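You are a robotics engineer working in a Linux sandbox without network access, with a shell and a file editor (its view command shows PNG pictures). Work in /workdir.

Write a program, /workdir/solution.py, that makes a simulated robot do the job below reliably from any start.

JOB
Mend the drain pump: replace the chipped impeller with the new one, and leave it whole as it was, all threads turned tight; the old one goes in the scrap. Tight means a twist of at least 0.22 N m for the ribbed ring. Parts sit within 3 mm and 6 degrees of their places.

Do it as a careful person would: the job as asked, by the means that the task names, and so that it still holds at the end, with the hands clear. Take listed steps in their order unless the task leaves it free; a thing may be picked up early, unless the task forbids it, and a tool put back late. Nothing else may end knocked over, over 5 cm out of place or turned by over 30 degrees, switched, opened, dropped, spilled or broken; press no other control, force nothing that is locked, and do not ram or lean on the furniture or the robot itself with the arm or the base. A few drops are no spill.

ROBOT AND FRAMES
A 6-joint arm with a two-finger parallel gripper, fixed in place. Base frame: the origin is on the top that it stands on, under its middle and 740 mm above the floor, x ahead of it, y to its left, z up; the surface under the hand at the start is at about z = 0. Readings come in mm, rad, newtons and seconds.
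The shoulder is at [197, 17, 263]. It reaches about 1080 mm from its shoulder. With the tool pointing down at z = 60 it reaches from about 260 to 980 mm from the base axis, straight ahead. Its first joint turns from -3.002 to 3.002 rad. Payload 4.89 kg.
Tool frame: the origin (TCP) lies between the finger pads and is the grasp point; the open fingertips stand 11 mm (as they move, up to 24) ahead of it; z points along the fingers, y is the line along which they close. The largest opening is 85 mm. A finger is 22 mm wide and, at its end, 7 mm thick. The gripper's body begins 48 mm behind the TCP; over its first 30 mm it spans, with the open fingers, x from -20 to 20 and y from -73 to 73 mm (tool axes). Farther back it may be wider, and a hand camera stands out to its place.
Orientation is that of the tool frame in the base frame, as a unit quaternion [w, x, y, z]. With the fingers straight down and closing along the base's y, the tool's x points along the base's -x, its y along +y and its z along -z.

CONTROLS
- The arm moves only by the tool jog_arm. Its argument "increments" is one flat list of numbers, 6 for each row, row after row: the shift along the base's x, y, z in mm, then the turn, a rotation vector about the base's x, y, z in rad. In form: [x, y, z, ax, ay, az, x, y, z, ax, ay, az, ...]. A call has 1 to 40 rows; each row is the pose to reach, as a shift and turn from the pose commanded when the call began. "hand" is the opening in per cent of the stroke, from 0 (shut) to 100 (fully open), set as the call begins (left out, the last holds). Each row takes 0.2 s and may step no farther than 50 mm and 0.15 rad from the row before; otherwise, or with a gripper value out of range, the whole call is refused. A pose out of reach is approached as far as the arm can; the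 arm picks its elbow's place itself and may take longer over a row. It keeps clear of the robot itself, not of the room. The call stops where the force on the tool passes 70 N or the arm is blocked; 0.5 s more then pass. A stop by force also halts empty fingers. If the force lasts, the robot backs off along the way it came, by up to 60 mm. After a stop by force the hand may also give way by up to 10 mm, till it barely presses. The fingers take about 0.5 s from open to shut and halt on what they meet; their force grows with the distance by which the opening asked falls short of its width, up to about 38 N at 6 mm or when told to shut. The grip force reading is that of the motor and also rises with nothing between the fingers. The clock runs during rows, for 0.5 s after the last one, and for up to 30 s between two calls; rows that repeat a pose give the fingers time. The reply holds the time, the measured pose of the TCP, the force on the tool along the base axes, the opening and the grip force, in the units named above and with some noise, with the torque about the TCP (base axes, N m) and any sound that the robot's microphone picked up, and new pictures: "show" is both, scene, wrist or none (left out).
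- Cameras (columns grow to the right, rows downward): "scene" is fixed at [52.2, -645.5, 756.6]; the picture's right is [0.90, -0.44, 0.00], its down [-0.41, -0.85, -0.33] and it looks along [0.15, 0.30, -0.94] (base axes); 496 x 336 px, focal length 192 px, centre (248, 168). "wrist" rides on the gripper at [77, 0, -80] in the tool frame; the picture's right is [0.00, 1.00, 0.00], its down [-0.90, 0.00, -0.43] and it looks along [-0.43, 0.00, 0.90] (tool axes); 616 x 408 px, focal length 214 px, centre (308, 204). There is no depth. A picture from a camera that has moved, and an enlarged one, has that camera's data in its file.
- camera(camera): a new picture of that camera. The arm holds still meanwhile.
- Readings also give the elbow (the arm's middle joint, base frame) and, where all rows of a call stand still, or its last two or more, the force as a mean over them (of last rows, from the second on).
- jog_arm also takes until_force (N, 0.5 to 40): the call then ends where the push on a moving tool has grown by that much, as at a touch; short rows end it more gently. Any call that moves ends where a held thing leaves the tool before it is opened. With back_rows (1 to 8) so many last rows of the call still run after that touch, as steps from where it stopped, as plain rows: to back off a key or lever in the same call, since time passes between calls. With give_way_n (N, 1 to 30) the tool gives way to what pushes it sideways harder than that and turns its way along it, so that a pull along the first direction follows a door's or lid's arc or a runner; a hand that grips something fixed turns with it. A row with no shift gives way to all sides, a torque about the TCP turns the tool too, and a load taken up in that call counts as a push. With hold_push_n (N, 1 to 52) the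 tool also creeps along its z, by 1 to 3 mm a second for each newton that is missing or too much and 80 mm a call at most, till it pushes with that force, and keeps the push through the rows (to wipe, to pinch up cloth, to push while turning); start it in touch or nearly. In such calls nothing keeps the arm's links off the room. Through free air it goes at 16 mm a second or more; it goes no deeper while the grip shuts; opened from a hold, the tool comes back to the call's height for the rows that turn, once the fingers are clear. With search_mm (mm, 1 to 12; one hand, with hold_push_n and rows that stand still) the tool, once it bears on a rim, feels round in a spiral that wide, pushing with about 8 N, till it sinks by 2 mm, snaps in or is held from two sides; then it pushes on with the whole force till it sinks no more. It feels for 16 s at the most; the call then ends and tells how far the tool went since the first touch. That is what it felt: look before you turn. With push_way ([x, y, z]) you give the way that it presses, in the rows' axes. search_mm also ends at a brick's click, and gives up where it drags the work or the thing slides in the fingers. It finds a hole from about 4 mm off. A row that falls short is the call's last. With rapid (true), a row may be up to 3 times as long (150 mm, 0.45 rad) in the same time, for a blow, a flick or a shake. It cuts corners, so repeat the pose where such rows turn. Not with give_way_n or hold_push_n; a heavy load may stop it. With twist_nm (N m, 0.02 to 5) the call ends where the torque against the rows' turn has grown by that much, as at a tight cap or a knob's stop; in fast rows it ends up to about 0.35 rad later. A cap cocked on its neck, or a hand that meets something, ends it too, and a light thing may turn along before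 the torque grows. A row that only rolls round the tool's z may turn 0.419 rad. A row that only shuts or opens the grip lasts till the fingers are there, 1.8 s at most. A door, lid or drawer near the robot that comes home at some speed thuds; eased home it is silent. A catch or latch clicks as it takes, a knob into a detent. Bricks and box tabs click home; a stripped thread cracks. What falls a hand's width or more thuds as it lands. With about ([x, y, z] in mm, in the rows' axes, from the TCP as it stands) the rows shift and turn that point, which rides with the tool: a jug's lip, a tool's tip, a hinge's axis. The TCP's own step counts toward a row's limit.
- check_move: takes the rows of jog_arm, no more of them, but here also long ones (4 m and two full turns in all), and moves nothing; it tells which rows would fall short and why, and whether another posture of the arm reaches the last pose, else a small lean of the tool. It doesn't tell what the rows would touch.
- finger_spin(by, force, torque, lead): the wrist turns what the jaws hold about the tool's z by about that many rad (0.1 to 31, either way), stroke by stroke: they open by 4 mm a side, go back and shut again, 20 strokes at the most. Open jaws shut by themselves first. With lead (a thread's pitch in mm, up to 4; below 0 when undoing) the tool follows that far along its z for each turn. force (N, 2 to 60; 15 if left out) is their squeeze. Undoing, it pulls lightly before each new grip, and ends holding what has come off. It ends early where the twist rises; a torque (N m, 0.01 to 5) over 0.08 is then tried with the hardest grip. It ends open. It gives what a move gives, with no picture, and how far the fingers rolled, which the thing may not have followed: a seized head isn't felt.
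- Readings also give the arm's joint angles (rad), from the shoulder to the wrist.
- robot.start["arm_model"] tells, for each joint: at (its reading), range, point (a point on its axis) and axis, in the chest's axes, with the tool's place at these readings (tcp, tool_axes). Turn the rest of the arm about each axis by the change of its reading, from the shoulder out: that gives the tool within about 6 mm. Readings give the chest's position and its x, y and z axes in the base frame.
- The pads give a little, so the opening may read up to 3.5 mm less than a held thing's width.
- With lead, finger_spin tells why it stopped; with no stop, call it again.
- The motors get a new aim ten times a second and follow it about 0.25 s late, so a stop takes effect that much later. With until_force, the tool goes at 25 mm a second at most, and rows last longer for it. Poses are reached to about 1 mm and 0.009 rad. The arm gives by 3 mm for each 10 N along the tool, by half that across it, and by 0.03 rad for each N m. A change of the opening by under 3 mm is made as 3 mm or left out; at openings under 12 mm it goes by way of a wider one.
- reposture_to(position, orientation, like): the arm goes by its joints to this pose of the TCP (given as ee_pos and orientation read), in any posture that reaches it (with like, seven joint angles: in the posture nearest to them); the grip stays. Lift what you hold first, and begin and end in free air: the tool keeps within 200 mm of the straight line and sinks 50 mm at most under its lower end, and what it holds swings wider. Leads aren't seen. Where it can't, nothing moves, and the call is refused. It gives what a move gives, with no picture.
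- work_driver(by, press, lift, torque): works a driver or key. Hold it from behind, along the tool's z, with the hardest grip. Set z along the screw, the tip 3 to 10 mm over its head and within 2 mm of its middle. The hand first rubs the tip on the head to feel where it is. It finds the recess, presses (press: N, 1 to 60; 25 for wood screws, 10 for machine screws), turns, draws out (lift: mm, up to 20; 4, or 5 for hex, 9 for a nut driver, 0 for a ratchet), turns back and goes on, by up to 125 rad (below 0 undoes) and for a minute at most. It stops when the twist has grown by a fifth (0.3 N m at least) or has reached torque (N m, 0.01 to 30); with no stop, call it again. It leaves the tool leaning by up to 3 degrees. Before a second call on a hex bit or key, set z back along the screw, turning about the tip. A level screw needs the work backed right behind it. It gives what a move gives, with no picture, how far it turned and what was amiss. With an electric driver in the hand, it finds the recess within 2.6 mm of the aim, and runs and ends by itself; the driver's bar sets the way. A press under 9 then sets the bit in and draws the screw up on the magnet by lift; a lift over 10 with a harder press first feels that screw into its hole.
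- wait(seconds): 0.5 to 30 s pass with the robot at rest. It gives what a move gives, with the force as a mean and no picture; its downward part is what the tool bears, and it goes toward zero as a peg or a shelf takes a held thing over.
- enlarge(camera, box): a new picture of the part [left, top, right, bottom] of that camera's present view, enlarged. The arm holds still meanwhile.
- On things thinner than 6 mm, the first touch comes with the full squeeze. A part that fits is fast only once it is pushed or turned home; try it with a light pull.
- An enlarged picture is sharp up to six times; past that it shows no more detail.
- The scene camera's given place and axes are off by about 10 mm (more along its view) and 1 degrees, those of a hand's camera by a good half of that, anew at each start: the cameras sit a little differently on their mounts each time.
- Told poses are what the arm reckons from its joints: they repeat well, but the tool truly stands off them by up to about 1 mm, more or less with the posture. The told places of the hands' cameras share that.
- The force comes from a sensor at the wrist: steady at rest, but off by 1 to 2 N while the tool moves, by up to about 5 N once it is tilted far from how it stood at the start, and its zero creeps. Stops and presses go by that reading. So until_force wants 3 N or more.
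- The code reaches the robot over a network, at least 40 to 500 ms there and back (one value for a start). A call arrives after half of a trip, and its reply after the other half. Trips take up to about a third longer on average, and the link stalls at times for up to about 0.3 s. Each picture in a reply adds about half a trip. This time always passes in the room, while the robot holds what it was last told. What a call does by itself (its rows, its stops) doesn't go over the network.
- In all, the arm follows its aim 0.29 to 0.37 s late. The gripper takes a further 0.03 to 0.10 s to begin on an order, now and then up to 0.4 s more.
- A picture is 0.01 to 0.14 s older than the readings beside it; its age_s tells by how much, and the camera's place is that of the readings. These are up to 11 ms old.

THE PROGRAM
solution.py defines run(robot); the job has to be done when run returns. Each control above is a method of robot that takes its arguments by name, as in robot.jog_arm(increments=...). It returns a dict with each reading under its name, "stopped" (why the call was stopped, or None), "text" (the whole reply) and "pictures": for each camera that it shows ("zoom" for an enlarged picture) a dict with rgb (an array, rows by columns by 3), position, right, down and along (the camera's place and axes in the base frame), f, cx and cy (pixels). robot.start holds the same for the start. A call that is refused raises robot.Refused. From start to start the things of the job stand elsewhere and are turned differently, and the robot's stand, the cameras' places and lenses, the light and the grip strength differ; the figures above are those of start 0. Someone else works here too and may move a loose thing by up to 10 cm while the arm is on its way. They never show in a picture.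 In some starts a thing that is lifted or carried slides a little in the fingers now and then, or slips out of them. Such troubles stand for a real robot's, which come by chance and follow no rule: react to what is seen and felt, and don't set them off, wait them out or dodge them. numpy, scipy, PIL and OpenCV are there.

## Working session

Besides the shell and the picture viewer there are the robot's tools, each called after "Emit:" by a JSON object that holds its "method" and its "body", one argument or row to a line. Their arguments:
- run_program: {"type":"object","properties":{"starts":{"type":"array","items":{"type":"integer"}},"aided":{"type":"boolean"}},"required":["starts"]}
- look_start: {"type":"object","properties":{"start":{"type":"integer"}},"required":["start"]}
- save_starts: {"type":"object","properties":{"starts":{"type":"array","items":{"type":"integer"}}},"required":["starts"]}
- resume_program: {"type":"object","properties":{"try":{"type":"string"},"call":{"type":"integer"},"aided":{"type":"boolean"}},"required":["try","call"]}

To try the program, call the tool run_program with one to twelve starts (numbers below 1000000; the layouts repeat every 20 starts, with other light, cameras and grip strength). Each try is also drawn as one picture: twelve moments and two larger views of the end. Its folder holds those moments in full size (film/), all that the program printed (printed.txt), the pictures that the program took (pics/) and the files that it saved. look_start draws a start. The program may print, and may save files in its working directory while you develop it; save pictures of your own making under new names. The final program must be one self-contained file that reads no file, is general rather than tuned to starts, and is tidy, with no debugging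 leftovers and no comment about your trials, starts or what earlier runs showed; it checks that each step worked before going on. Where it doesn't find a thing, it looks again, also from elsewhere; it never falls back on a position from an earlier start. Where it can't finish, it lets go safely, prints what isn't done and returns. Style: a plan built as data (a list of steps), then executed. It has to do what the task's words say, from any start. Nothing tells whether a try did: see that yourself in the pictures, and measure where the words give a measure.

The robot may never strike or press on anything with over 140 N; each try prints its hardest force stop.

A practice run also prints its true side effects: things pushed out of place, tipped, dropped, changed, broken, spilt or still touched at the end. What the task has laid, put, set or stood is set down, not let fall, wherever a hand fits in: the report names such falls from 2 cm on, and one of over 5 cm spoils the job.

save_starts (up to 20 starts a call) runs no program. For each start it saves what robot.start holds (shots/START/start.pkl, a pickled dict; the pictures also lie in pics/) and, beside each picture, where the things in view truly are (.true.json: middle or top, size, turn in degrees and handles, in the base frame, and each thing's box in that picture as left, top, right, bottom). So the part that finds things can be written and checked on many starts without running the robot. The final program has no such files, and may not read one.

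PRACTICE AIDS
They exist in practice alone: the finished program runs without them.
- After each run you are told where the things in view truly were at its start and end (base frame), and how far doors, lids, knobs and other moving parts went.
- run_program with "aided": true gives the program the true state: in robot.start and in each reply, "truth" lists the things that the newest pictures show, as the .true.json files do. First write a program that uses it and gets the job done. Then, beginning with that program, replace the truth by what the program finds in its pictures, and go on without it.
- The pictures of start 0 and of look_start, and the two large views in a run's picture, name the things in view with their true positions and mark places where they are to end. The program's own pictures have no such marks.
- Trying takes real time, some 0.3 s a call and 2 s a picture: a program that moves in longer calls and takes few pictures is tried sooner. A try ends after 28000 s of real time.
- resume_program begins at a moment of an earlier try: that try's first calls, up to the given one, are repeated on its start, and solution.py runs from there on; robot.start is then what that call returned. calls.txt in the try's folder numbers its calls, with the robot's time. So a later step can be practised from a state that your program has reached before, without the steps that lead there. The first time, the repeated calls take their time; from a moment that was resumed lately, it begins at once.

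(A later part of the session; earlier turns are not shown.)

```bash
cd /workdir && cat src/a_view.py src/b_parts.py
```

```text
"""Mend the drain pump: swap the chipped impeller for the new one.

Lengths are in mm, angles in rad, forces in N; places are in the base frame.
"""
import math
from collections.abc import Callable
from contextlib import suppress
from dataclasses import dataclass
from functools import cached_property

import cv2
import numpy as np
from scipy import ndimage
from scipy.optimize import least_squares, minimize
from scipy.spatial.transform import Rotation

X, Y, Z = np.eye(3)

# The pump, measured from its axis and from the bench.
SCREWS = np.array([[x, y, 9.2] for x in (-35, 35) for y in (-55, 55)])
PLATE_RADIUS = 85.0
MOTOR = [(48.0, 66.0), (27.0, 108.0)]  # radius and top of the body, and of the neck with an impeller
PITCH = 3.0
PUSH = 45.0  # N on the impeller
TWIST = 0.33  # N m on the ring: half as much again as the job asks for

HOVER = 60.0  # over the grip: the hand looks at a part from there
CARRY = 140.0  # a held part clears the loose ones at this height of the TCP
CRUISE = 195.0  # the hand clears the pump at this height
HIGH = 350.0  # the hand clears everything on the bench at this height
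REACH = 1000.0  # from the base
EASY_REACH = (330.0, 930.0)
WALL_GAP = 120.0  # kept from the bench's edges, where walls may stand
ATTEMPTS = 8


class Setback(Exception):
    """Something went amiss, and the step has to be begun anew."""


class Trouble(Exception):
    """A step cannot be finished."""


def turn(axis, angle):
    return Rotation.from_rotvec(np.asarray(axis, float) * angle).as_matrix()


def rotvec(matrix):
    return Rotation.from_matrix(matrix).as_rotvec()


def wrap(angle, period=2 * math.pi):
    return (angle + period / 2) % period - period / 2


def at(xy, z):
    return np.array([xy[0], xy[1], z], float)


def flat_distance(a, b):
    return math.hypot(a[0] - b[0], a[1] - b[1])


def circle(count):
    """So many level unit vectors, evenly spread."""
    angles = np.linspace(0, 2 * math.pi, count, endpoint=False)
    return np.stack([np.cos(angles), np.sin(angles), 0 * angles], 1)


# ---------------------------------------------------------------- pictures

def hsv(rgb):
    return np.moveaxis(cv2.cvtColor(rgb, cv2.COLOR_RGB2HSV), -1, 0)


def tint_of(picture):
    """Gains for red, green and blue that give the green bench its standard colour."""
    rgb = picture["rgb"].astype(np.float32) / 255
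    hue, sat, val = hsv(rgb)
    bench = (hue > 70) & (hue < 175) & (sat > 0.12) & (val > 0.15)
    if bench.mean() < 0.02:
        return np.ones(3)
    green = rgb[bench][:, 1:2]
    return np.array([0.39, 0.5, 0.39]) / (np.median(rgb[bench] / green, 0) * np.median(green))


class View:
    """A picture with the place and axes (right, down, along) of its camera."""

    def __init__(self, picture, mount_error=np.zeros(6), tint=None):
        self.picture = picture
        self.tint = tint
        told = np.stack([picture["right"], picture["down"], picture["along"]], 1)
        self.origin = np.asarray(picture["position"], float) + told @ mount_error[:3]
        self.axes = told @ Rotation.from_rotvec(mount_error[3:]).as_matrix()
        self.f = picture["f"]
        self.centre = np.array([picture["cx"], picture["cy"]])
        self.strengths = {}

    @cached_property
    def rgb(self):
        tint = tint_of(self.picture) if self.tint is None else self.tint
        return (self.picture["rgb"] * tint / 255).astype(np.float32)

    @cached_property
    def masks(self):
        """Masks of the colours that tell the things apart."""
        hue, sat, val = hsv(cv2.GaussianBlur(self.rgb, (0, 0), 0.7))
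        bench = (hue > 85) & (hue < 170) & (sat > 0.13) & (val > 0.08)
        drab = ~bench & (sat < np.where((hue > 180) & (hue < 270), 0.15, 0.33))
        return {
            "bench": bench,
            "blue": (hue > 195) & (hue < 245) & (sat > 0.27) & (val > 0.12),
            "red": ((hue < 14) | (hue > 340)) & (sat > 0.42) & (val > 0.15),
            "orange": (hue >= 14) & (hue < 44) & (sat > 0.42) & (val > 0.15),
            "pale": drab & (val > 0.4),
            "shaded pale": drab & (val > 0.15),
            "doubtful": np.zeros_like(bench),
        }

    def doubt(self, colour, pixels):
        """Let the colour count neither for nor against a part at these pixels."""
        self.masks["doubtful"] = self.masks[colour] & pixels
        self.masks[colour] &= ~pixels

    def edge_strength(self, blur):
        """Products (uu, uv, vv) of the brightness slopes, blurred by so many pixels."""
        if blur not in self.strengths:
            v, u = np.gradient(cv2.GaussianBlur(np.log(self.rgb + 0.04), (0, 0), blur), axis=(0, 1))
            self.strengths[blur] = np.stack([u * u, u * v, v * v], -1).mean(2) * np.float32(blur ** 2)
        return self.strengths[blur]

    def depth(self, points):
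        return (points - self.origin) @ self.axes[:, 2]

    def project(self, points):
        local = (points - self.origin) @ self.axes
        return self.centre + self.f * local[..., :2] / np.maximum(local[..., 2:], 1e-3)

    def on_level(self, pixels, z):
        """The points of the level z that show at these pixels."""
        rays = (pixels - self.centre) / self.f @ self.axes[:, :2].T + self.axes[:, 2]
        return self.origin + rays * (z - self.origin[2]) / np.minimum(rays[..., 2:], -1e-6)

    def sample(self, image, points):
        """The image's values where a grid of points shows; 0 outside the picture."""
        uv = np.clip(self.project(points) - 0.5, -9, 9999).astype(np.float32)
        return cv2.remap(image, uv[..., 0], uv[..., 1], cv2.INTER_LINEAR)


class Grid:
    """A square of cells on one level, rows along x and columns along y."""

    def __init__(self, middle, half, cell):
        self.cell = cell
        steps = np.arange(-half, half + cell / 2, cell)
        x, y = np.meshgrid(middle[0] + steps, middle[1] + steps, indexing="ij")
        self.points = np.stack([x, y, np.full_like(x, middle[2])], -1)

    def place(self, index):
        return self.points[0, 0] + at(index, 0) * self.cell


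def blobs(mask, smallest):
    """The connected patches of a mask that have at least so many cells."""
    labels, count = ndimage.label(mask)
    sizes = np.bincount(labels.ravel())
    return [labels == i for i in range(1, count + 1) if sizes[i] >= smallest]


def grown(mask, cells):
    disc = cv2.getStructuringElement(cv2.MORPH_ELLIPSE, (2 * cells + 1, 2 * cells + 1))
    return cv2.dilate(mask.astype(np.uint8), disc) > 0


def closed(mask, cells):
    return ~grown(~grown(mask, cells), cells)


def patches(view, colour, z):
    """(place, width, length, how full its outline is) of each patch of a colour on the bench or in the tray."""
    ground = view.masks["bench"] | view.masks["orange"]
    for blob in blobs(closed(view.masks[colour], 2), 12):
        border = grown(blob, 6) & ~grown(blob, 2)
        if ground[border].sum() > 0.4 * border.sum():
            outline = cv2.convexHull(np.argwhere(blob)[:, ::-1].astype(np.float32))[:, 0] + 0.5
            middle, sides, _ = cv2.minAreaRect(np.float32(view.on_level(outline, z)[:, :2]))
            fullness = view.masks[colour][blob].sum() / max(cv2.contourArea(outline), 1)
            yield at(middle, 0), *sorted(sides), fullness


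def pump_sightings(view):
    """(likeness, place) of each blue plate that lies on the bench."""
    masks = view.masks
    found = []
    for blob in blobs(closed(masks["blue"], 3), 25):
        rows, columns = np.nonzero(blob)
        place = view.on_level(np.array([columns.mean(), rows.mean()]) + 0.5, 10.0)
        if flat_distance(place, (0, 0)) > 1100:
            continue
        scale = view.f / view.depth(place)
        if not 30 < max(np.ptp(rows), np.ptp(columns)) / scale < 230:
            continue
        near = grown(blob, 2 + int(30 * scale))
        border = grown(blob, 2 + int(12 * scale)) & ~grown(blob, 2)
        on_bench = masks["bench"][border].mean()
        if on_bench > 0.25:
            found.append((on_bench + 0.5 * (masks["red"] & near).any(), at(place, 0)))
    return found


def screw_heads(view, pump):
    """The places of the round heads that interrupt the blue plate."""
    grid = Grid(at(pump, SCREWS[0, 2]), 110, 0.25)
    top = cv2.GaussianBlur(view.sample(view.rgb, grid.points), (0, 0), 1.0)
    blueness = (top[..., 2] - top[..., 0]) / (top[..., 2] + top[..., 0] + 0.04)
    if not (blueness > 0.15).any():
        return []
    plate = blueness > 0.55 * np.median(blueness[blueness > 0.15])
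    heads = []
    for blob in blobs(ndimage.binary_fill_holes(plate) & ~plate, 25 / grid.cell ** 2):
        cells = np.argwhere(blob)
        spread = np.sqrt(np.linalg.eigvalsh(np.cov(cells.T))) * grid.cell
        if spread[1] < 2.7 and spread[1] < 1.25 * spread[0]:
            heads.append(grid.place(cells.mean(0)))
    return heads


def plate_pose(heads):
    """(middle, heading) of three or four heads on the corners of the plate's rectangle, or None."""
    if len(heads) == 3:
        square_corner = heads[np.argmin(np.linalg.norm(heads - heads.mean(0), axis=1))]
        heads = np.vstack([heads, heads.sum(0) - 2 * square_corner])
    if len(heads) != 4:
        return None
    middle = np.mean(heads, 0)
    long_side = np.linalg.svd((heads - middle)[:, :2])[2][0]
    heading = wrap(math.atan2(-long_side[0], long_side[1]), math.pi)
    corners = np.abs((heads - middle) @ turn(Z, heading))[:, :2]
    if np.abs(corners - np.abs(SCREWS[:, :2])).max() > 5:
        return None
    return at(middle, 0), heading


def calibrate(views, pump, heading):
    """Fit the camera's mount error and the pump's place to views of the screws."""
    sightings = []
    for view in views:
        for head in screw_heads(view, pump):
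            gaps = np.linalg.norm(pump + SCREWS @ turn(Z, heading).T - head, axis=1)
            if gaps.min() < 30:
                sightings.append((view.picture, gaps.argmin(), view.project(head)))

    def misses(guess):
        screws = at(guess[6:8], 0) + SCREWS @ turn(Z, guess[8]).T
        out = []
        for picture, screw, pixel in sightings:
            view = View(picture, guess[:6])
            out.extend((view.project(screws[screw]) - pixel) * view.depth(screws[screw]) / view.f)
        return out

    if len(sightings) < 2.5 * len(views):
        return None
    fit = least_squares(misses, np.r_[np.zeros(6), pump[:2], heading], loss="soft_l1", f_scale=0.2,
                        x_scale=[1, 1, 1, 0.004, 0.004, 0.004, 1, 1, 0.01])
    if np.median(np.abs(fit.fun)) > 0.35 or np.linalg.norm(fit.x[:3]) > 30:
        return None
    return fit.x[:6], at(fit.x[6:8], 0), fit.x[8]


def bare_bench(view):
    """Where the view shows the bench beyond doubt, and not its green sheen on something else."""
    _, sat, val = hsv(cv2.GaussianBlur(view.rgb, (0, 0), 1.2))
    green = cv2.medianBlur((view.masks["bench"] & (sat > 0.16) & (val > 0.2)).astype(np.uint8), 5)
    return sum(blobs(green, 600), np.zeros_like(green))


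class Space:
    """The room over the bench: a cell is free if some view shows the bare bench through it."""

    CELL, HALF, TOP = 10.0, 700.0, 300.0

    def __init__(self, views, middle, left_out):
        levels = np.arange(self.CELL / 2, self.TOP, self.CELL)
        points = Grid(at(middle, 0), self.HALF, self.CELL).points[:, :, None] + levels[:, None] * Z
        self.corner = points[0, 0, 0]
        free = np.zeros(points.shape[:-1], bool)
        for view in views:
            free |= view.sample(bare_bench(view), points.reshape(-1, len(levels), 3)).reshape(free.shape) > 0
        for place, radius in left_out:
            free |= np.linalg.norm(points[..., :2] - place[:2], axis=-1) < radius
        free |= np.logical_or.accumulate(ndimage.minimum_filter(free, (3, 3, 1)), 2)  # nothing floats
        outside, inside = (ndimage.distance_transform_edt(cells) for cells in (free, ~free))
        self.distances = (outside - np.maximum(inside - 1, 0) - 0.5) * self.CELL
        bench = max(blobs(free[:, :, 0], 1), key=np.sum)
        self.edge = cv2.convexHull(np.float32(points[bench][:, 0, :2]))

    def clutter(self, view, spared):
        """The pixels whose rays meet cells that are taken, save those within (place, radius)."""
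        size = view.rgb.shape[1::-1]
        pixels = np.mgrid[2:size[0]:4, 2:size[1]:4].T
        points = np.stack([view.on_level(pixels, z) for z in np.arange(self.CELL / 2, self.TOP, self.CELL)])
        room = self.room(points.reshape(-1, 3)).reshape(points.shape[:-1])
        room[np.linalg.norm(points[..., :2] - spared[0][:2], axis=-1) < spared[1]] = self.CELL
        return cv2.resize(np.float32(room.min(0)), size) < 2

    def inset(self, place):
        """How far the place lies inside the bench's edge."""
        return cv2.pointPolygonTest(self.edge, (float(place[0]), float(place[1])), True)

    def room(self, points, cylinders=()):
        """The distance of each point from the cells that are taken and from (place, radius, top)."""
        room = ndimage.map_coordinates(self.distances, ((points - self.corner) / self.CELL).T,
                                       order=1, mode="nearest")
        above = points[:, 2] - self.TOP
        room = np.where(above > 0, np.maximum(room, above), room)
        for place, radius, top in cylinders:
            beside = np.linalg.norm(points[:, :2] - place[:2], axis=1) - radius
            room = np.minimum(room, np.hypot(np.maximum(beside, 0), np.maximum(points[:, 2] - top, 0)))
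        return room


# ---------------------------------------------------------------- the parts
# A pose is (x, y, z, yaw) of the middle of a part's underside. An edge is a list of
# (point, tangent, side) in the part's frame; it shows only to a camera on that side.

def rim(radius, z, x=0.0, near_half=False):
    """A level circle, of which all shows or only the half that is nearer to the camera."""
    outward = circle(16 + int(1.5 * radius))
    side = outward if near_half else np.tile(Z, (len(outward), 1))
    return np.stack([[x, 0, z] + radius * outward, np.cross(Z, outward), side], 1)


def vanes(z):
    """The long upper edges of an impeller's four vanes."""
    one = np.array([[[r, y, z], X, Z] for r in np.linspace(8.5, 15, 6) for y in (-1.3, 1.3)])
    return np.concatenate([one @ turn(Z, i * math.pi / 2).T for i in range(4)])


def cylinder(radius, bottom, top, x=0.0):
    return np.concatenate([[x, 0, z] + radius * circle(20) for z in (bottom, top)])


@dataclass(frozen=True, eq=False)
class Part:
    name: str
    colour: str
    edges: np.ndarray
    solids: list  # the corners of each convex piece
    radius: float
    height: float
    symmetry: float  # the turn after which it looks the same; 0 if it is round
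    width: float  # between the shut fingers
    opening: float  # of the fingers that go round it
    grip: float  # the TCP's height over its underside
    waist: float  # the point of its axis by which it is taken when it has fallen over
    seat: float  # its underside's height in the finished pump
    rest: float  # the height to which it sinks on the pump under a light push
    bore: tuple = ()  # the circles that narrow the hole through it


def impeller(name, colour, vane_top):
    blade = np.array([[x, y, z] for x in (-15.7, 15.7) for y in (-1.3, 1.3) for z in (0, vane_top)])
    return Part(name, colour,
                edges=np.concatenate([rim(6.9, 24), rim(3.2, 24), rim(15.8, 1, near_half=True), vanes(vane_top)]),
                solids=[cylinder(16, 0, 2), cylinder(7, 0, 24), blade, blade[:, [1, 0, 2]]],
                radius=16, height=24, symmetry=math.pi / 2, width=14, opening=35, grip=37.8, waist=6,
                seat=84, rest=96)


OLD = impeller("chipped impeller", "orange", vane_top=8.5)
NEW = impeller("new impeller", "pale", vane_top=12.5)
HOUSING = Part("housing", "pale",
               edges=np.concatenate([rim(7.9, 66, 5), rim(10, 66, 5), rim(4.4, 56, -13.2), rim(6.4, 56, -13.2),
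                                     rim(21, 36, near_half=True), rim(24.5, 2, near_half=True)]),
               solids=[cylinder(24.5, 0, 3), cylinder(21, 0, 36), cylinder(10, 36, 66, 5),
                       cylinder(6.4, 36, 56, -13.2)],
               radius=24.5, height=66, symmetry=2 * math.pi, width=42, opening=70, grip=41, waist=22,
               seat=78, rest=78)
RING = Part("ring", "red",
            edges=np.concatenate([rim(21.5, 20), rim(28.3, 20), rim(28.3, 0, near_half=True)]),
            solids=[cylinder(28.5, 0, 20)],
            bore=(cylinder(21.5, 20, 20), cylinder(21.5, 17, 17), cylinder(25, 0, 0)),
            radius=29, height=20, symmetry=0, width=57, opening=78, grip=30, waist=10, seat=66, rest=72)
RING_ROUND_HOUSING = np.concatenate([rim(radius, z, near_half=True)
                                     for radius, z in [(21.5, 20), (28.3, 20), (28.3, 0)]])
RING_MOUTH = rim(25, 20)  # shows only if the ring lies upside down
TRAY_WIDTH, TRAY_RIM, TRAY_FLOOR = 100.0, 24.0, 4.0


def turn_between(part, pose, goal):
    """The smallest turn about the vertical that makes the part stand as in the goal."""
    return wrap(goal[3] - pose[3], part.symmetry) if part.symmetry else 0.0


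def edge_scores(view, edges, poses, blur):
    """How well the picture shows the edges at each pose, from 0 to 1; blur is in mm."""
    strength = view.edge_strength(max(0.8, round(blur * view.f / view.depth(poses[0, :3]), 1)))
    scores = []
    for batch in np.array_split(poses, 1 + len(poses) // 1000):
        turns = Rotation.from_rotvec(batch[:, 3:] * Z).as_matrix().transpose(0, 2, 1)
        points, tangents, sides = (edges[:, i] @ turns for i in range(3))
        points += batch[:, None, :3]
        u, v = np.moveaxis(view.project(points + 0.1 * tangents) - view.project(points), -1, 0)
        uu, uv, vv = np.moveaxis(view.sample(strength, points), -1, 0)
        across = np.sqrt(np.abs(uu * v * v - 2 * uv * u * v + vv * u * u) / (u * u + v * v + 1e-12))
        along = np.sqrt(np.abs(uu + vv - across ** 2))
        step = np.maximum(across - along, 0)
        sight = view.origin - points
        shows = np.clip(5 * (sight * sides).sum(-1) / np.linalg.norm(sight, axis=-1), 0, 1)
        scores.append((shows * step / (step + 0.03)).sum(1) / (shows.sum(1) + 1e-6))
    return np.concatenate(scores)


def fit_pose(view, edges, guess, spread):
    """(score, pose) of the best match within the spread round the guess."""
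    steps = np.array([1.0, 1.0, 1.5, 0.08])
    ranges = [step * np.arange(-(half // step), half // step + 1) for half, step in zip(spread, steps)]
    poses = guess + np.stack(np.meshgrid(*ranges, indexing="ij"), -1)
    scores = edge_scores(view, edges, poses.reshape(-1, 4), 0.55).reshape(poses.shape[:-1])
    peaks = scores == ndimage.maximum_filter(scores, 3)
    moves = np.diag(steps)[np.array(spread) > 0]
    simplex = 0.4 * np.vstack([np.zeros(len(moves)), np.eye(len(moves))])
    fits = []
    for pose in poses[peaks][np.argsort(-scores[peaks])[:4]]:
        for blur in (0.4, 0.2):
            best = minimize(lambda m: -edge_scores(view, edges, (pose + m @ moves)[None], blur)[0],
                            simplex[0], method="Nelder-Mead",
                            options={"initial_simplex": simplex, "xatol": 0.02, "fatol": 1e-3})
            pose = pose + best.x @ moves
        fits.append((-best.fun, pose))
    return max(fits, key=lambda fit: fit[0])


def match(view, part, edges, guess, spread, least=0.35):
    """The part's pose near the guess, or None if the view doesn't show its edges and colour there."""
    score, pose = fit_pose(view, edges, guess, spread)
    if part is RING and edge_scores(view, RING_MOUTH, pose[None], 0.3)[0] > 0.4:
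        return None
    points = pose[:3] + edges[:, 0] @ turn(Z, pose[3]).T
    mask = view.masks["shaded pale" if part.colour == "pale" else part.colour]
    coloured = view.sample(grown(mask, 3).astype(np.uint8), points[None])
    return pose if score > least and coloured.mean() > 0.25 else None


def part_sightings(view, part):
    """The places where the view shows something of the part's colour and size."""
    return [place for place, width, length, _ in patches(view, part.colour, part.height / 2)
            if width > 0.7 * min(2 * part.radius, part.height) and length < 5 * part.radius]


def tray_sightings(view):
    """The places where the view shows the tray, or a good part of it."""
    return [place for place, width, length, fullness in patches(view, "orange", TRAY_RIM)
            if width > 0.45 * TRAY_WIDTH and TRAY_WIDTH < length < 2 * TRAY_WIDTH and fullness > 0.6]


def lies_in_tray(view, tray):
    """Whether something of an impeller's size, and duller than the tray, lies in it."""
    grid = Grid(at(tray, TRAY_RIM / 2), TRAY_WIDTH, 1.0)
    orange = ndimage.binary_fill_holes(view.sample(view.masks["orange"].astype(np.uint8), grid.points))
    inside = grown(~grown(~orange, 22), 17)
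    if not inside.any():
        return False
    _, sat, val = hsv(view.sample(view.rgb, grid.points))
    dull = (sat < 0.95 * np.median(sat[inside])) & (sat * val < 0.72 * np.median((sat * val)[inside]))
    return bool(blobs(inside & dull, 200))


class Outline:
    """What one view shows of a part's colour round a point, laid out on the level of that point."""

    def __init__(self, view, part, middle):
        self.part, self.eye = part, view.origin
        self.grid = Grid(middle, 2.2 * max(part.radius, part.height / 2), part.radius / 28)
        self.colour, self.doubt, bench = (view.sample(view.masks[name].astype(np.float32), self.grid.points)
                                          for name in (part.colour, "doubtful", "bench"))
        if not part.bore:
            hollows = ndimage.binary_fill_holes(closed(self.colour + self.doubt > 0.5, 5)) & (bench + self.doubt < 0.5)
            self.colour = np.maximum(self.colour, hollows)
        other = np.maximum(1 - self.colour - self.doubt, 0)
        self.evidence = cv2.GaussianBlur(self.colour - 0.4 * other - 0.6 * np.minimum(bench, other), (0, 0), 1)

    def cover(self, middle, axes):
        """The cells that the part would cover if it lay there with these axes."""
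        def filled(corners):
            rays = middle + (corners - self.part.height / 2 * Z) @ axes.T - self.eye
            first = self.grid.points[0, 0] - self.eye
            cells = (rays * first[2] / rays[:, 2:] - first)[:, 1::-1] / self.grid.cell
            blank = np.zeros(self.colour.shape, np.uint8)
            return cv2.fillConvexPoly(blank, cv2.convexHull(np.int32(16 * cells)), 1, shift=4) > 0

        cover = np.any([filled(solid) for solid in self.part.solids], 0)
        return cover & ~np.all([filled(ring) for ring in self.part.bore], 0) if self.part.bore else cover

    def overlap(self, middle, axes):
        cover = self.cover(middle, axes)
        agreed = (self.colour + self.doubt / 2)[cover].sum()
        return agreed / max(cover.sum() + self.colour[grown(cover, 15) & ~cover].sum(), 1)


def spot_near(views, part, near, reach):
    """The point, within reach of the bench at this place, where all views show a spot of the part's colour and size."""
    steps = np.linspace(-0.4, 0.4, 21)
    points = near + reach * np.stack(np.meshgrid(steps, steps, np.linspace(0.05, 1, 30)), -1).reshape(-1, 30, 3)
    votes = 1.0
    for view in views:
        mask = ndimage.binary_fill_holes(view.masks[part.colour]).astype(np.float32)
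        size = part.radius * view.f / view.depth(near)
        spots = cv2.GaussianBlur(mask, (0, 0), 0.8 * size) - cv2.GaussianBlur(mask, (0, 0), 1.6 * size)
        votes = votes * np.maximum(view.sample(spots, points), 0.01)
    return points.reshape(-1, 3)[np.argmax(votes)]


def fit_outline(views, part, centre):
    """(overlap, middle, axes) of a part that lies any way up, from its outline in several views."""
    outlines = [Outline(view, part, centre) for view in views]

    def placed(move, axes):
        return centre + move[:3], Rotation.from_rotvec(move[3:] / part.radius).as_matrix() @ axes

    def misfit(move, axes):
        lie = placed(move, axes)
        return -sum(outline.evidence[outline.cover(*lie)].sum() for outline in outlines)

    def refined(move, axes, reach, tries):
        simplex = move + reach * np.vstack([np.zeros(6), np.eye(6)])
        fit = minimize(misfit, move, (axes,), "Nelder-Mead", options={"initial_simplex": simplex, "maxfev": tries})
        return fit.fun, fit.x, axes

    fits = [refined(np.zeros(6), axes, 6, 80) for axes in Rotation.create_group("I").as_matrix()]
    for kept in (8, 3):
        fits = [refined(move, axes, 3, 300) for _, move, axes in sorted(fits, key=lambda fit: fit[0])[:kept]]
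    lie = placed(*min(fits, key=lambda fit: fit[0])[1:])
    return np.median([outline.overlap(*lie) for outline in outlines]), *lie
```

```bash
cd /workdir && cat src/c_hand.py
```

```text
# ---------------------------------------------------------------- the hand

STRAIGHT_DOWN = np.diag([-1.0, 1.0, -1.0])
PALM = 48.0
FULL_GAP = 85.0
EMPTY = 5.0  # shut fingers hold nothing below this gap
WRIST_RANGE = 2.8
POSTURE = [0.2, 0.0, 1.6, 1.8, math.pi / 2]  # the inner joints: elbow up, wrist over the tool
LEANS = np.radians([-30, 0, 25, 50])  # that keep the hand and its camera off the bench


def pointing_down(yaw, lean=0.0):
    """The tool's axes; a positive lean raises the side that has the camera."""
    return turn(Z, yaw) @ STRAIGHT_DOWN @ turn(Y, lean)


def fingertips(gap):
    """How far the fingers' ends stand ahead of the TCP."""
    return 24 - 13 * (gap / FULL_GAP) ** 2


def hand_balls(place, axes, gap):
    """Middles and radii of balls that cover the fingers, the gripper, its camera and the wrist."""
    finger = np.array([[0, gap / 2 + 5, 10, 12], [0, gap / 2 + 16, -20, 16], [0, 53, -58, 20]])
    body = [[0, 0, -90, 45], [0, 0, -170, 55], [77, 0, -95, 30], [0, 0, -290, 120]]
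    balls = np.vstack([finger, finger * [1, -1, 1, 1], body])
    return place + balls[:, :3] @ axes.T, balls[:, 3]


class Hand:
    """The arm, its gripper and its camera. Keeps track of the pose last commanded."""

    def __init__(self, robot):
        self.robot = robot
        self.reading = robot.start
        self.aim, self.aim_axes = self.place, self.axes
        self.lens = robot.start["pictures"]["wrist"]
        told = View(self.lens)
        self.mount = self.axes.T @ (told.origin - self.place), self.axes.T @ told.axes
        self.mount_error = np.zeros(6)
        self.tint = tint_of(self.lens)
        self.is_shut = False

    @property
    def place(self):
        return np.array(self.reading["ee_pos"], float)

    @property
    def axes(self):
        w, x, y, z = self.reading["orientation"]
        return Rotation.from_quat([x, y, z, w]).as_matrix()

    @property
    def gap(self):
        return self.reading["finger_gap"]

    @property
    def push(self):
        return self.reading["force"][2]

    @property
    def twist(self):
        return self.reading["torque"][2]

    @property
    def yaw(self):
        """The turn about the vertical, counted so that it never jumps within the wrist's range."""
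        joints = self.reading["joint angles"]
        by_joints = joints[0] - joints[-1]
        roll = self.aim_axes @ STRAIGHT_DOWN
        return by_joints + wrap(math.atan2(roll[1, 0] - roll[0, 1], roll[0, 0] + roll[1, 1]) - by_joints)

    def wrist_yaw(self, place, yaw):
        """The same direction as the wrist reaches it at this place, or None if it doesn't."""
        swing = wrap(math.atan2(place[1], place[0]) - math.atan2(self.aim[1], self.aim[0]))
        middle = self.reading["joint angles"][0] + swing
        roll = wrap(yaw - middle)
        return middle + roll if abs(roll) < WRIST_RANGE else None

    def increments(self, poses):
        return np.ravel([np.r_[place - self.aim, rotvec(axes @ self.aim_axes.T)] for place, axes in poses]).tolist()

    def reaches(self, places, yaw, lean=0.0):
        swing = rotvec(pointing_down(yaw, lean) @ self.aim_axes.T)
        if abs(swing[2] - (yaw - self.yaw)) > math.pi:  # the wrist has to go the long way round
            swing *= 1 - 2 * math.pi / np.linalg.norm(swing)
        rows = [np.r_[place - self.aim, swing] for place in places]
        return "would fall short" not in self.robot.check_move(increments=np.ravel(rows).tolist())

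    def rebase(self):
        self.aim, self.aim_axes = self.place, self.axes

    def unfold(self, place):
        """Go to the place by the joints, if the wrist is flipped or the arm's straight way there is barred."""
        if self.reading["joint angles"][-2] < 0 or not self.reaches([at(place, HIGH)], 0.0):
            self.rise(HIGH)
            bearing = math.atan2(place[1], place[0])
            with suppress(self.robot.Refused):
                self.reading = self.robot.reposture_to(position=at(place, HIGH + 100).tolist(),
                                                       orientation=[0, 0, 1, 0], like=[bearing, *POSTURE, bearing])
                self.rebase()

    def run_rows(self, poses, **options):
        """Pass through these (place, axes); True if a touch or the arm's reach ended that early."""
        for first in range(0, len(poses), 40):
            before, batch = (self.aim, self.aim_axes), poses[first:first + 40]
            self.reading = self.robot.jog_arm(increments=self.increments(batch), **options)
            self.aim, self.aim_axes = batch[-1]
            stopped = self.reading["stopped"] or ""
            if stopped or "out of reach" in self.reading["text"]:
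                self.rebase()
                if "blocked" in stopped:
                    self.reading = self.robot.jog_arm(increments=self.increments(self.line(*before)[:40]))
                    self.rebase()
                if "passed its limit" in stopped and "hand" not in options:
                    raise Trouble("the hand has knocked against something")
                if "blocked" in stopped or "left the tool" in stopped or (stopped and "until_force" not in options):
                    raise Setback(stopped)
                return True
        return False

    def line(self, place, axes, step=35.0):
        """The poses on the straight way to this one."""
        shift, swing = place - self.aim, rotvec(axes @ self.aim_axes.T)
        count = max(1, math.ceil(np.linalg.norm(shift) / step), math.ceil(np.linalg.norm(swing) / 0.14))
        return [(self.aim + shift * i / count, turn(swing, i / count) @ self.aim_axes) for i in range(1, count + 1)]

    def move(self, place=None, axes=None, step=35.0, rest=0, **options):
        """Go along a straight line, then stand still for so many rows."""
        poses = self.line(self.aim if place is None else place, self.aim_axes if axes is None else axes, step)
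        return self.run_rows(poses + poses[-1:] * rest, **options)

    def go(self, place, yaw=None, lean=0.0):
        """Move through free air, pointing down; True if the arm fell short."""
        yaw = self.yaw if yaw is None else yaw
        if abs(yaw - self.yaw) > 2.8:
            self.move((self.aim + place) / 2, pointing_down((self.yaw + yaw) / 2))
        return self.move(place, pointing_down(yaw, lean))

    def rise(self, z, step=35.0):
        if self.aim[2] < z - 1:
            self.move(at(self.aim, z), step=step)

    def centre_on(self, place):
        """Trim the last tenths of a millimetre, which the joints' friction leaves."""
        for _ in range(3):
            miss = at(place[:2] - self.place[:2], 0)
            if np.linalg.norm(miss) < 0.35:
                break
            self.move(self.aim + 0.6 * miss)

    def lower(self, z, force=5.0, step=3.0):
        """Sink to the height z; True if something was touched before."""
        return self.move(at(self.aim, z), step=step, until_force=force)

    def stir(self, middle, radius):
        """Slide once round a small circle, with a light push on what is underneath."""
        middle = at(middle, self.place[2] - 2.5)
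        self.run_rows([(middle + radius * way, self.aim_axes) for way in [*circle(12), X, 0 * X]])

    def roll(self, angle, rest=0):
        self.move(axes=turn(Z, angle) @ self.aim_axes, rest=rest)

    def twist_up(self, height):
        """Rise slowly while turning to and fro: a tight fit then takes less than half the pull."""
        swings = 0.14 * np.cumsum(np.tile(np.repeat([1, -1, -1, 1], 3), 8))
        rises = np.linspace(0, height, len(swings))
        self.run_rows([(self.aim + rise * Z, turn(Z, swing) @ self.aim_axes) for rise, swing in zip(rises, swings)])

    def open(self, gap):
        self.is_shut = False
        self.move(rest=2, hand=100 * min(gap / FULL_GAP, 1))

    def shut(self):
        self.is_shut = True
        self.move(rest=3, hand=0)

    def spin(self, by, torque):
        """Turn the ring along its thread, clockwise from above; returns why that ended early."""
        self.reading = self.robot.finger_spin(by=by, force=30, torque=torque, lead=math.copysign(PITCH, by))
        self.rebase()
        why = self.reading["stopped"] or ""
        self.is_shut = "come off" in why
        return why

    def look(self):
        picture = self.robot.camera(camera="wrist")["pictures"]["wrist"]
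        self.tint = tint_of(picture)
        return View(picture, self.mount_error, self.tint)

    def look_at(self, point, radius):
        """An enlarged view of everything within the radius round the point."""
        right, down, along = (self.axes @ self.mount[1]).T
        whole = View({**self.lens, "position": self.place + self.axes @ self.mount[0],
                      "right": right, "down": down, "along": along}, self.mount_error)
        size = np.array(self.lens["rgb"].shape[1::-1])
        half = np.minimum(radius * whole.f / max(whole.depth(point), 1) * size / size[1], size / 2)
        middle = np.clip(whole.project(point), half, size - half)
        box = np.rint(np.r_[middle - half, middle + half]).astype(int).tolist()
        picture = self.robot.enlarge(camera="wrist", box=box)["pictures"]["zoom"]
        return View(picture, self.mount_error, self.tint)
```

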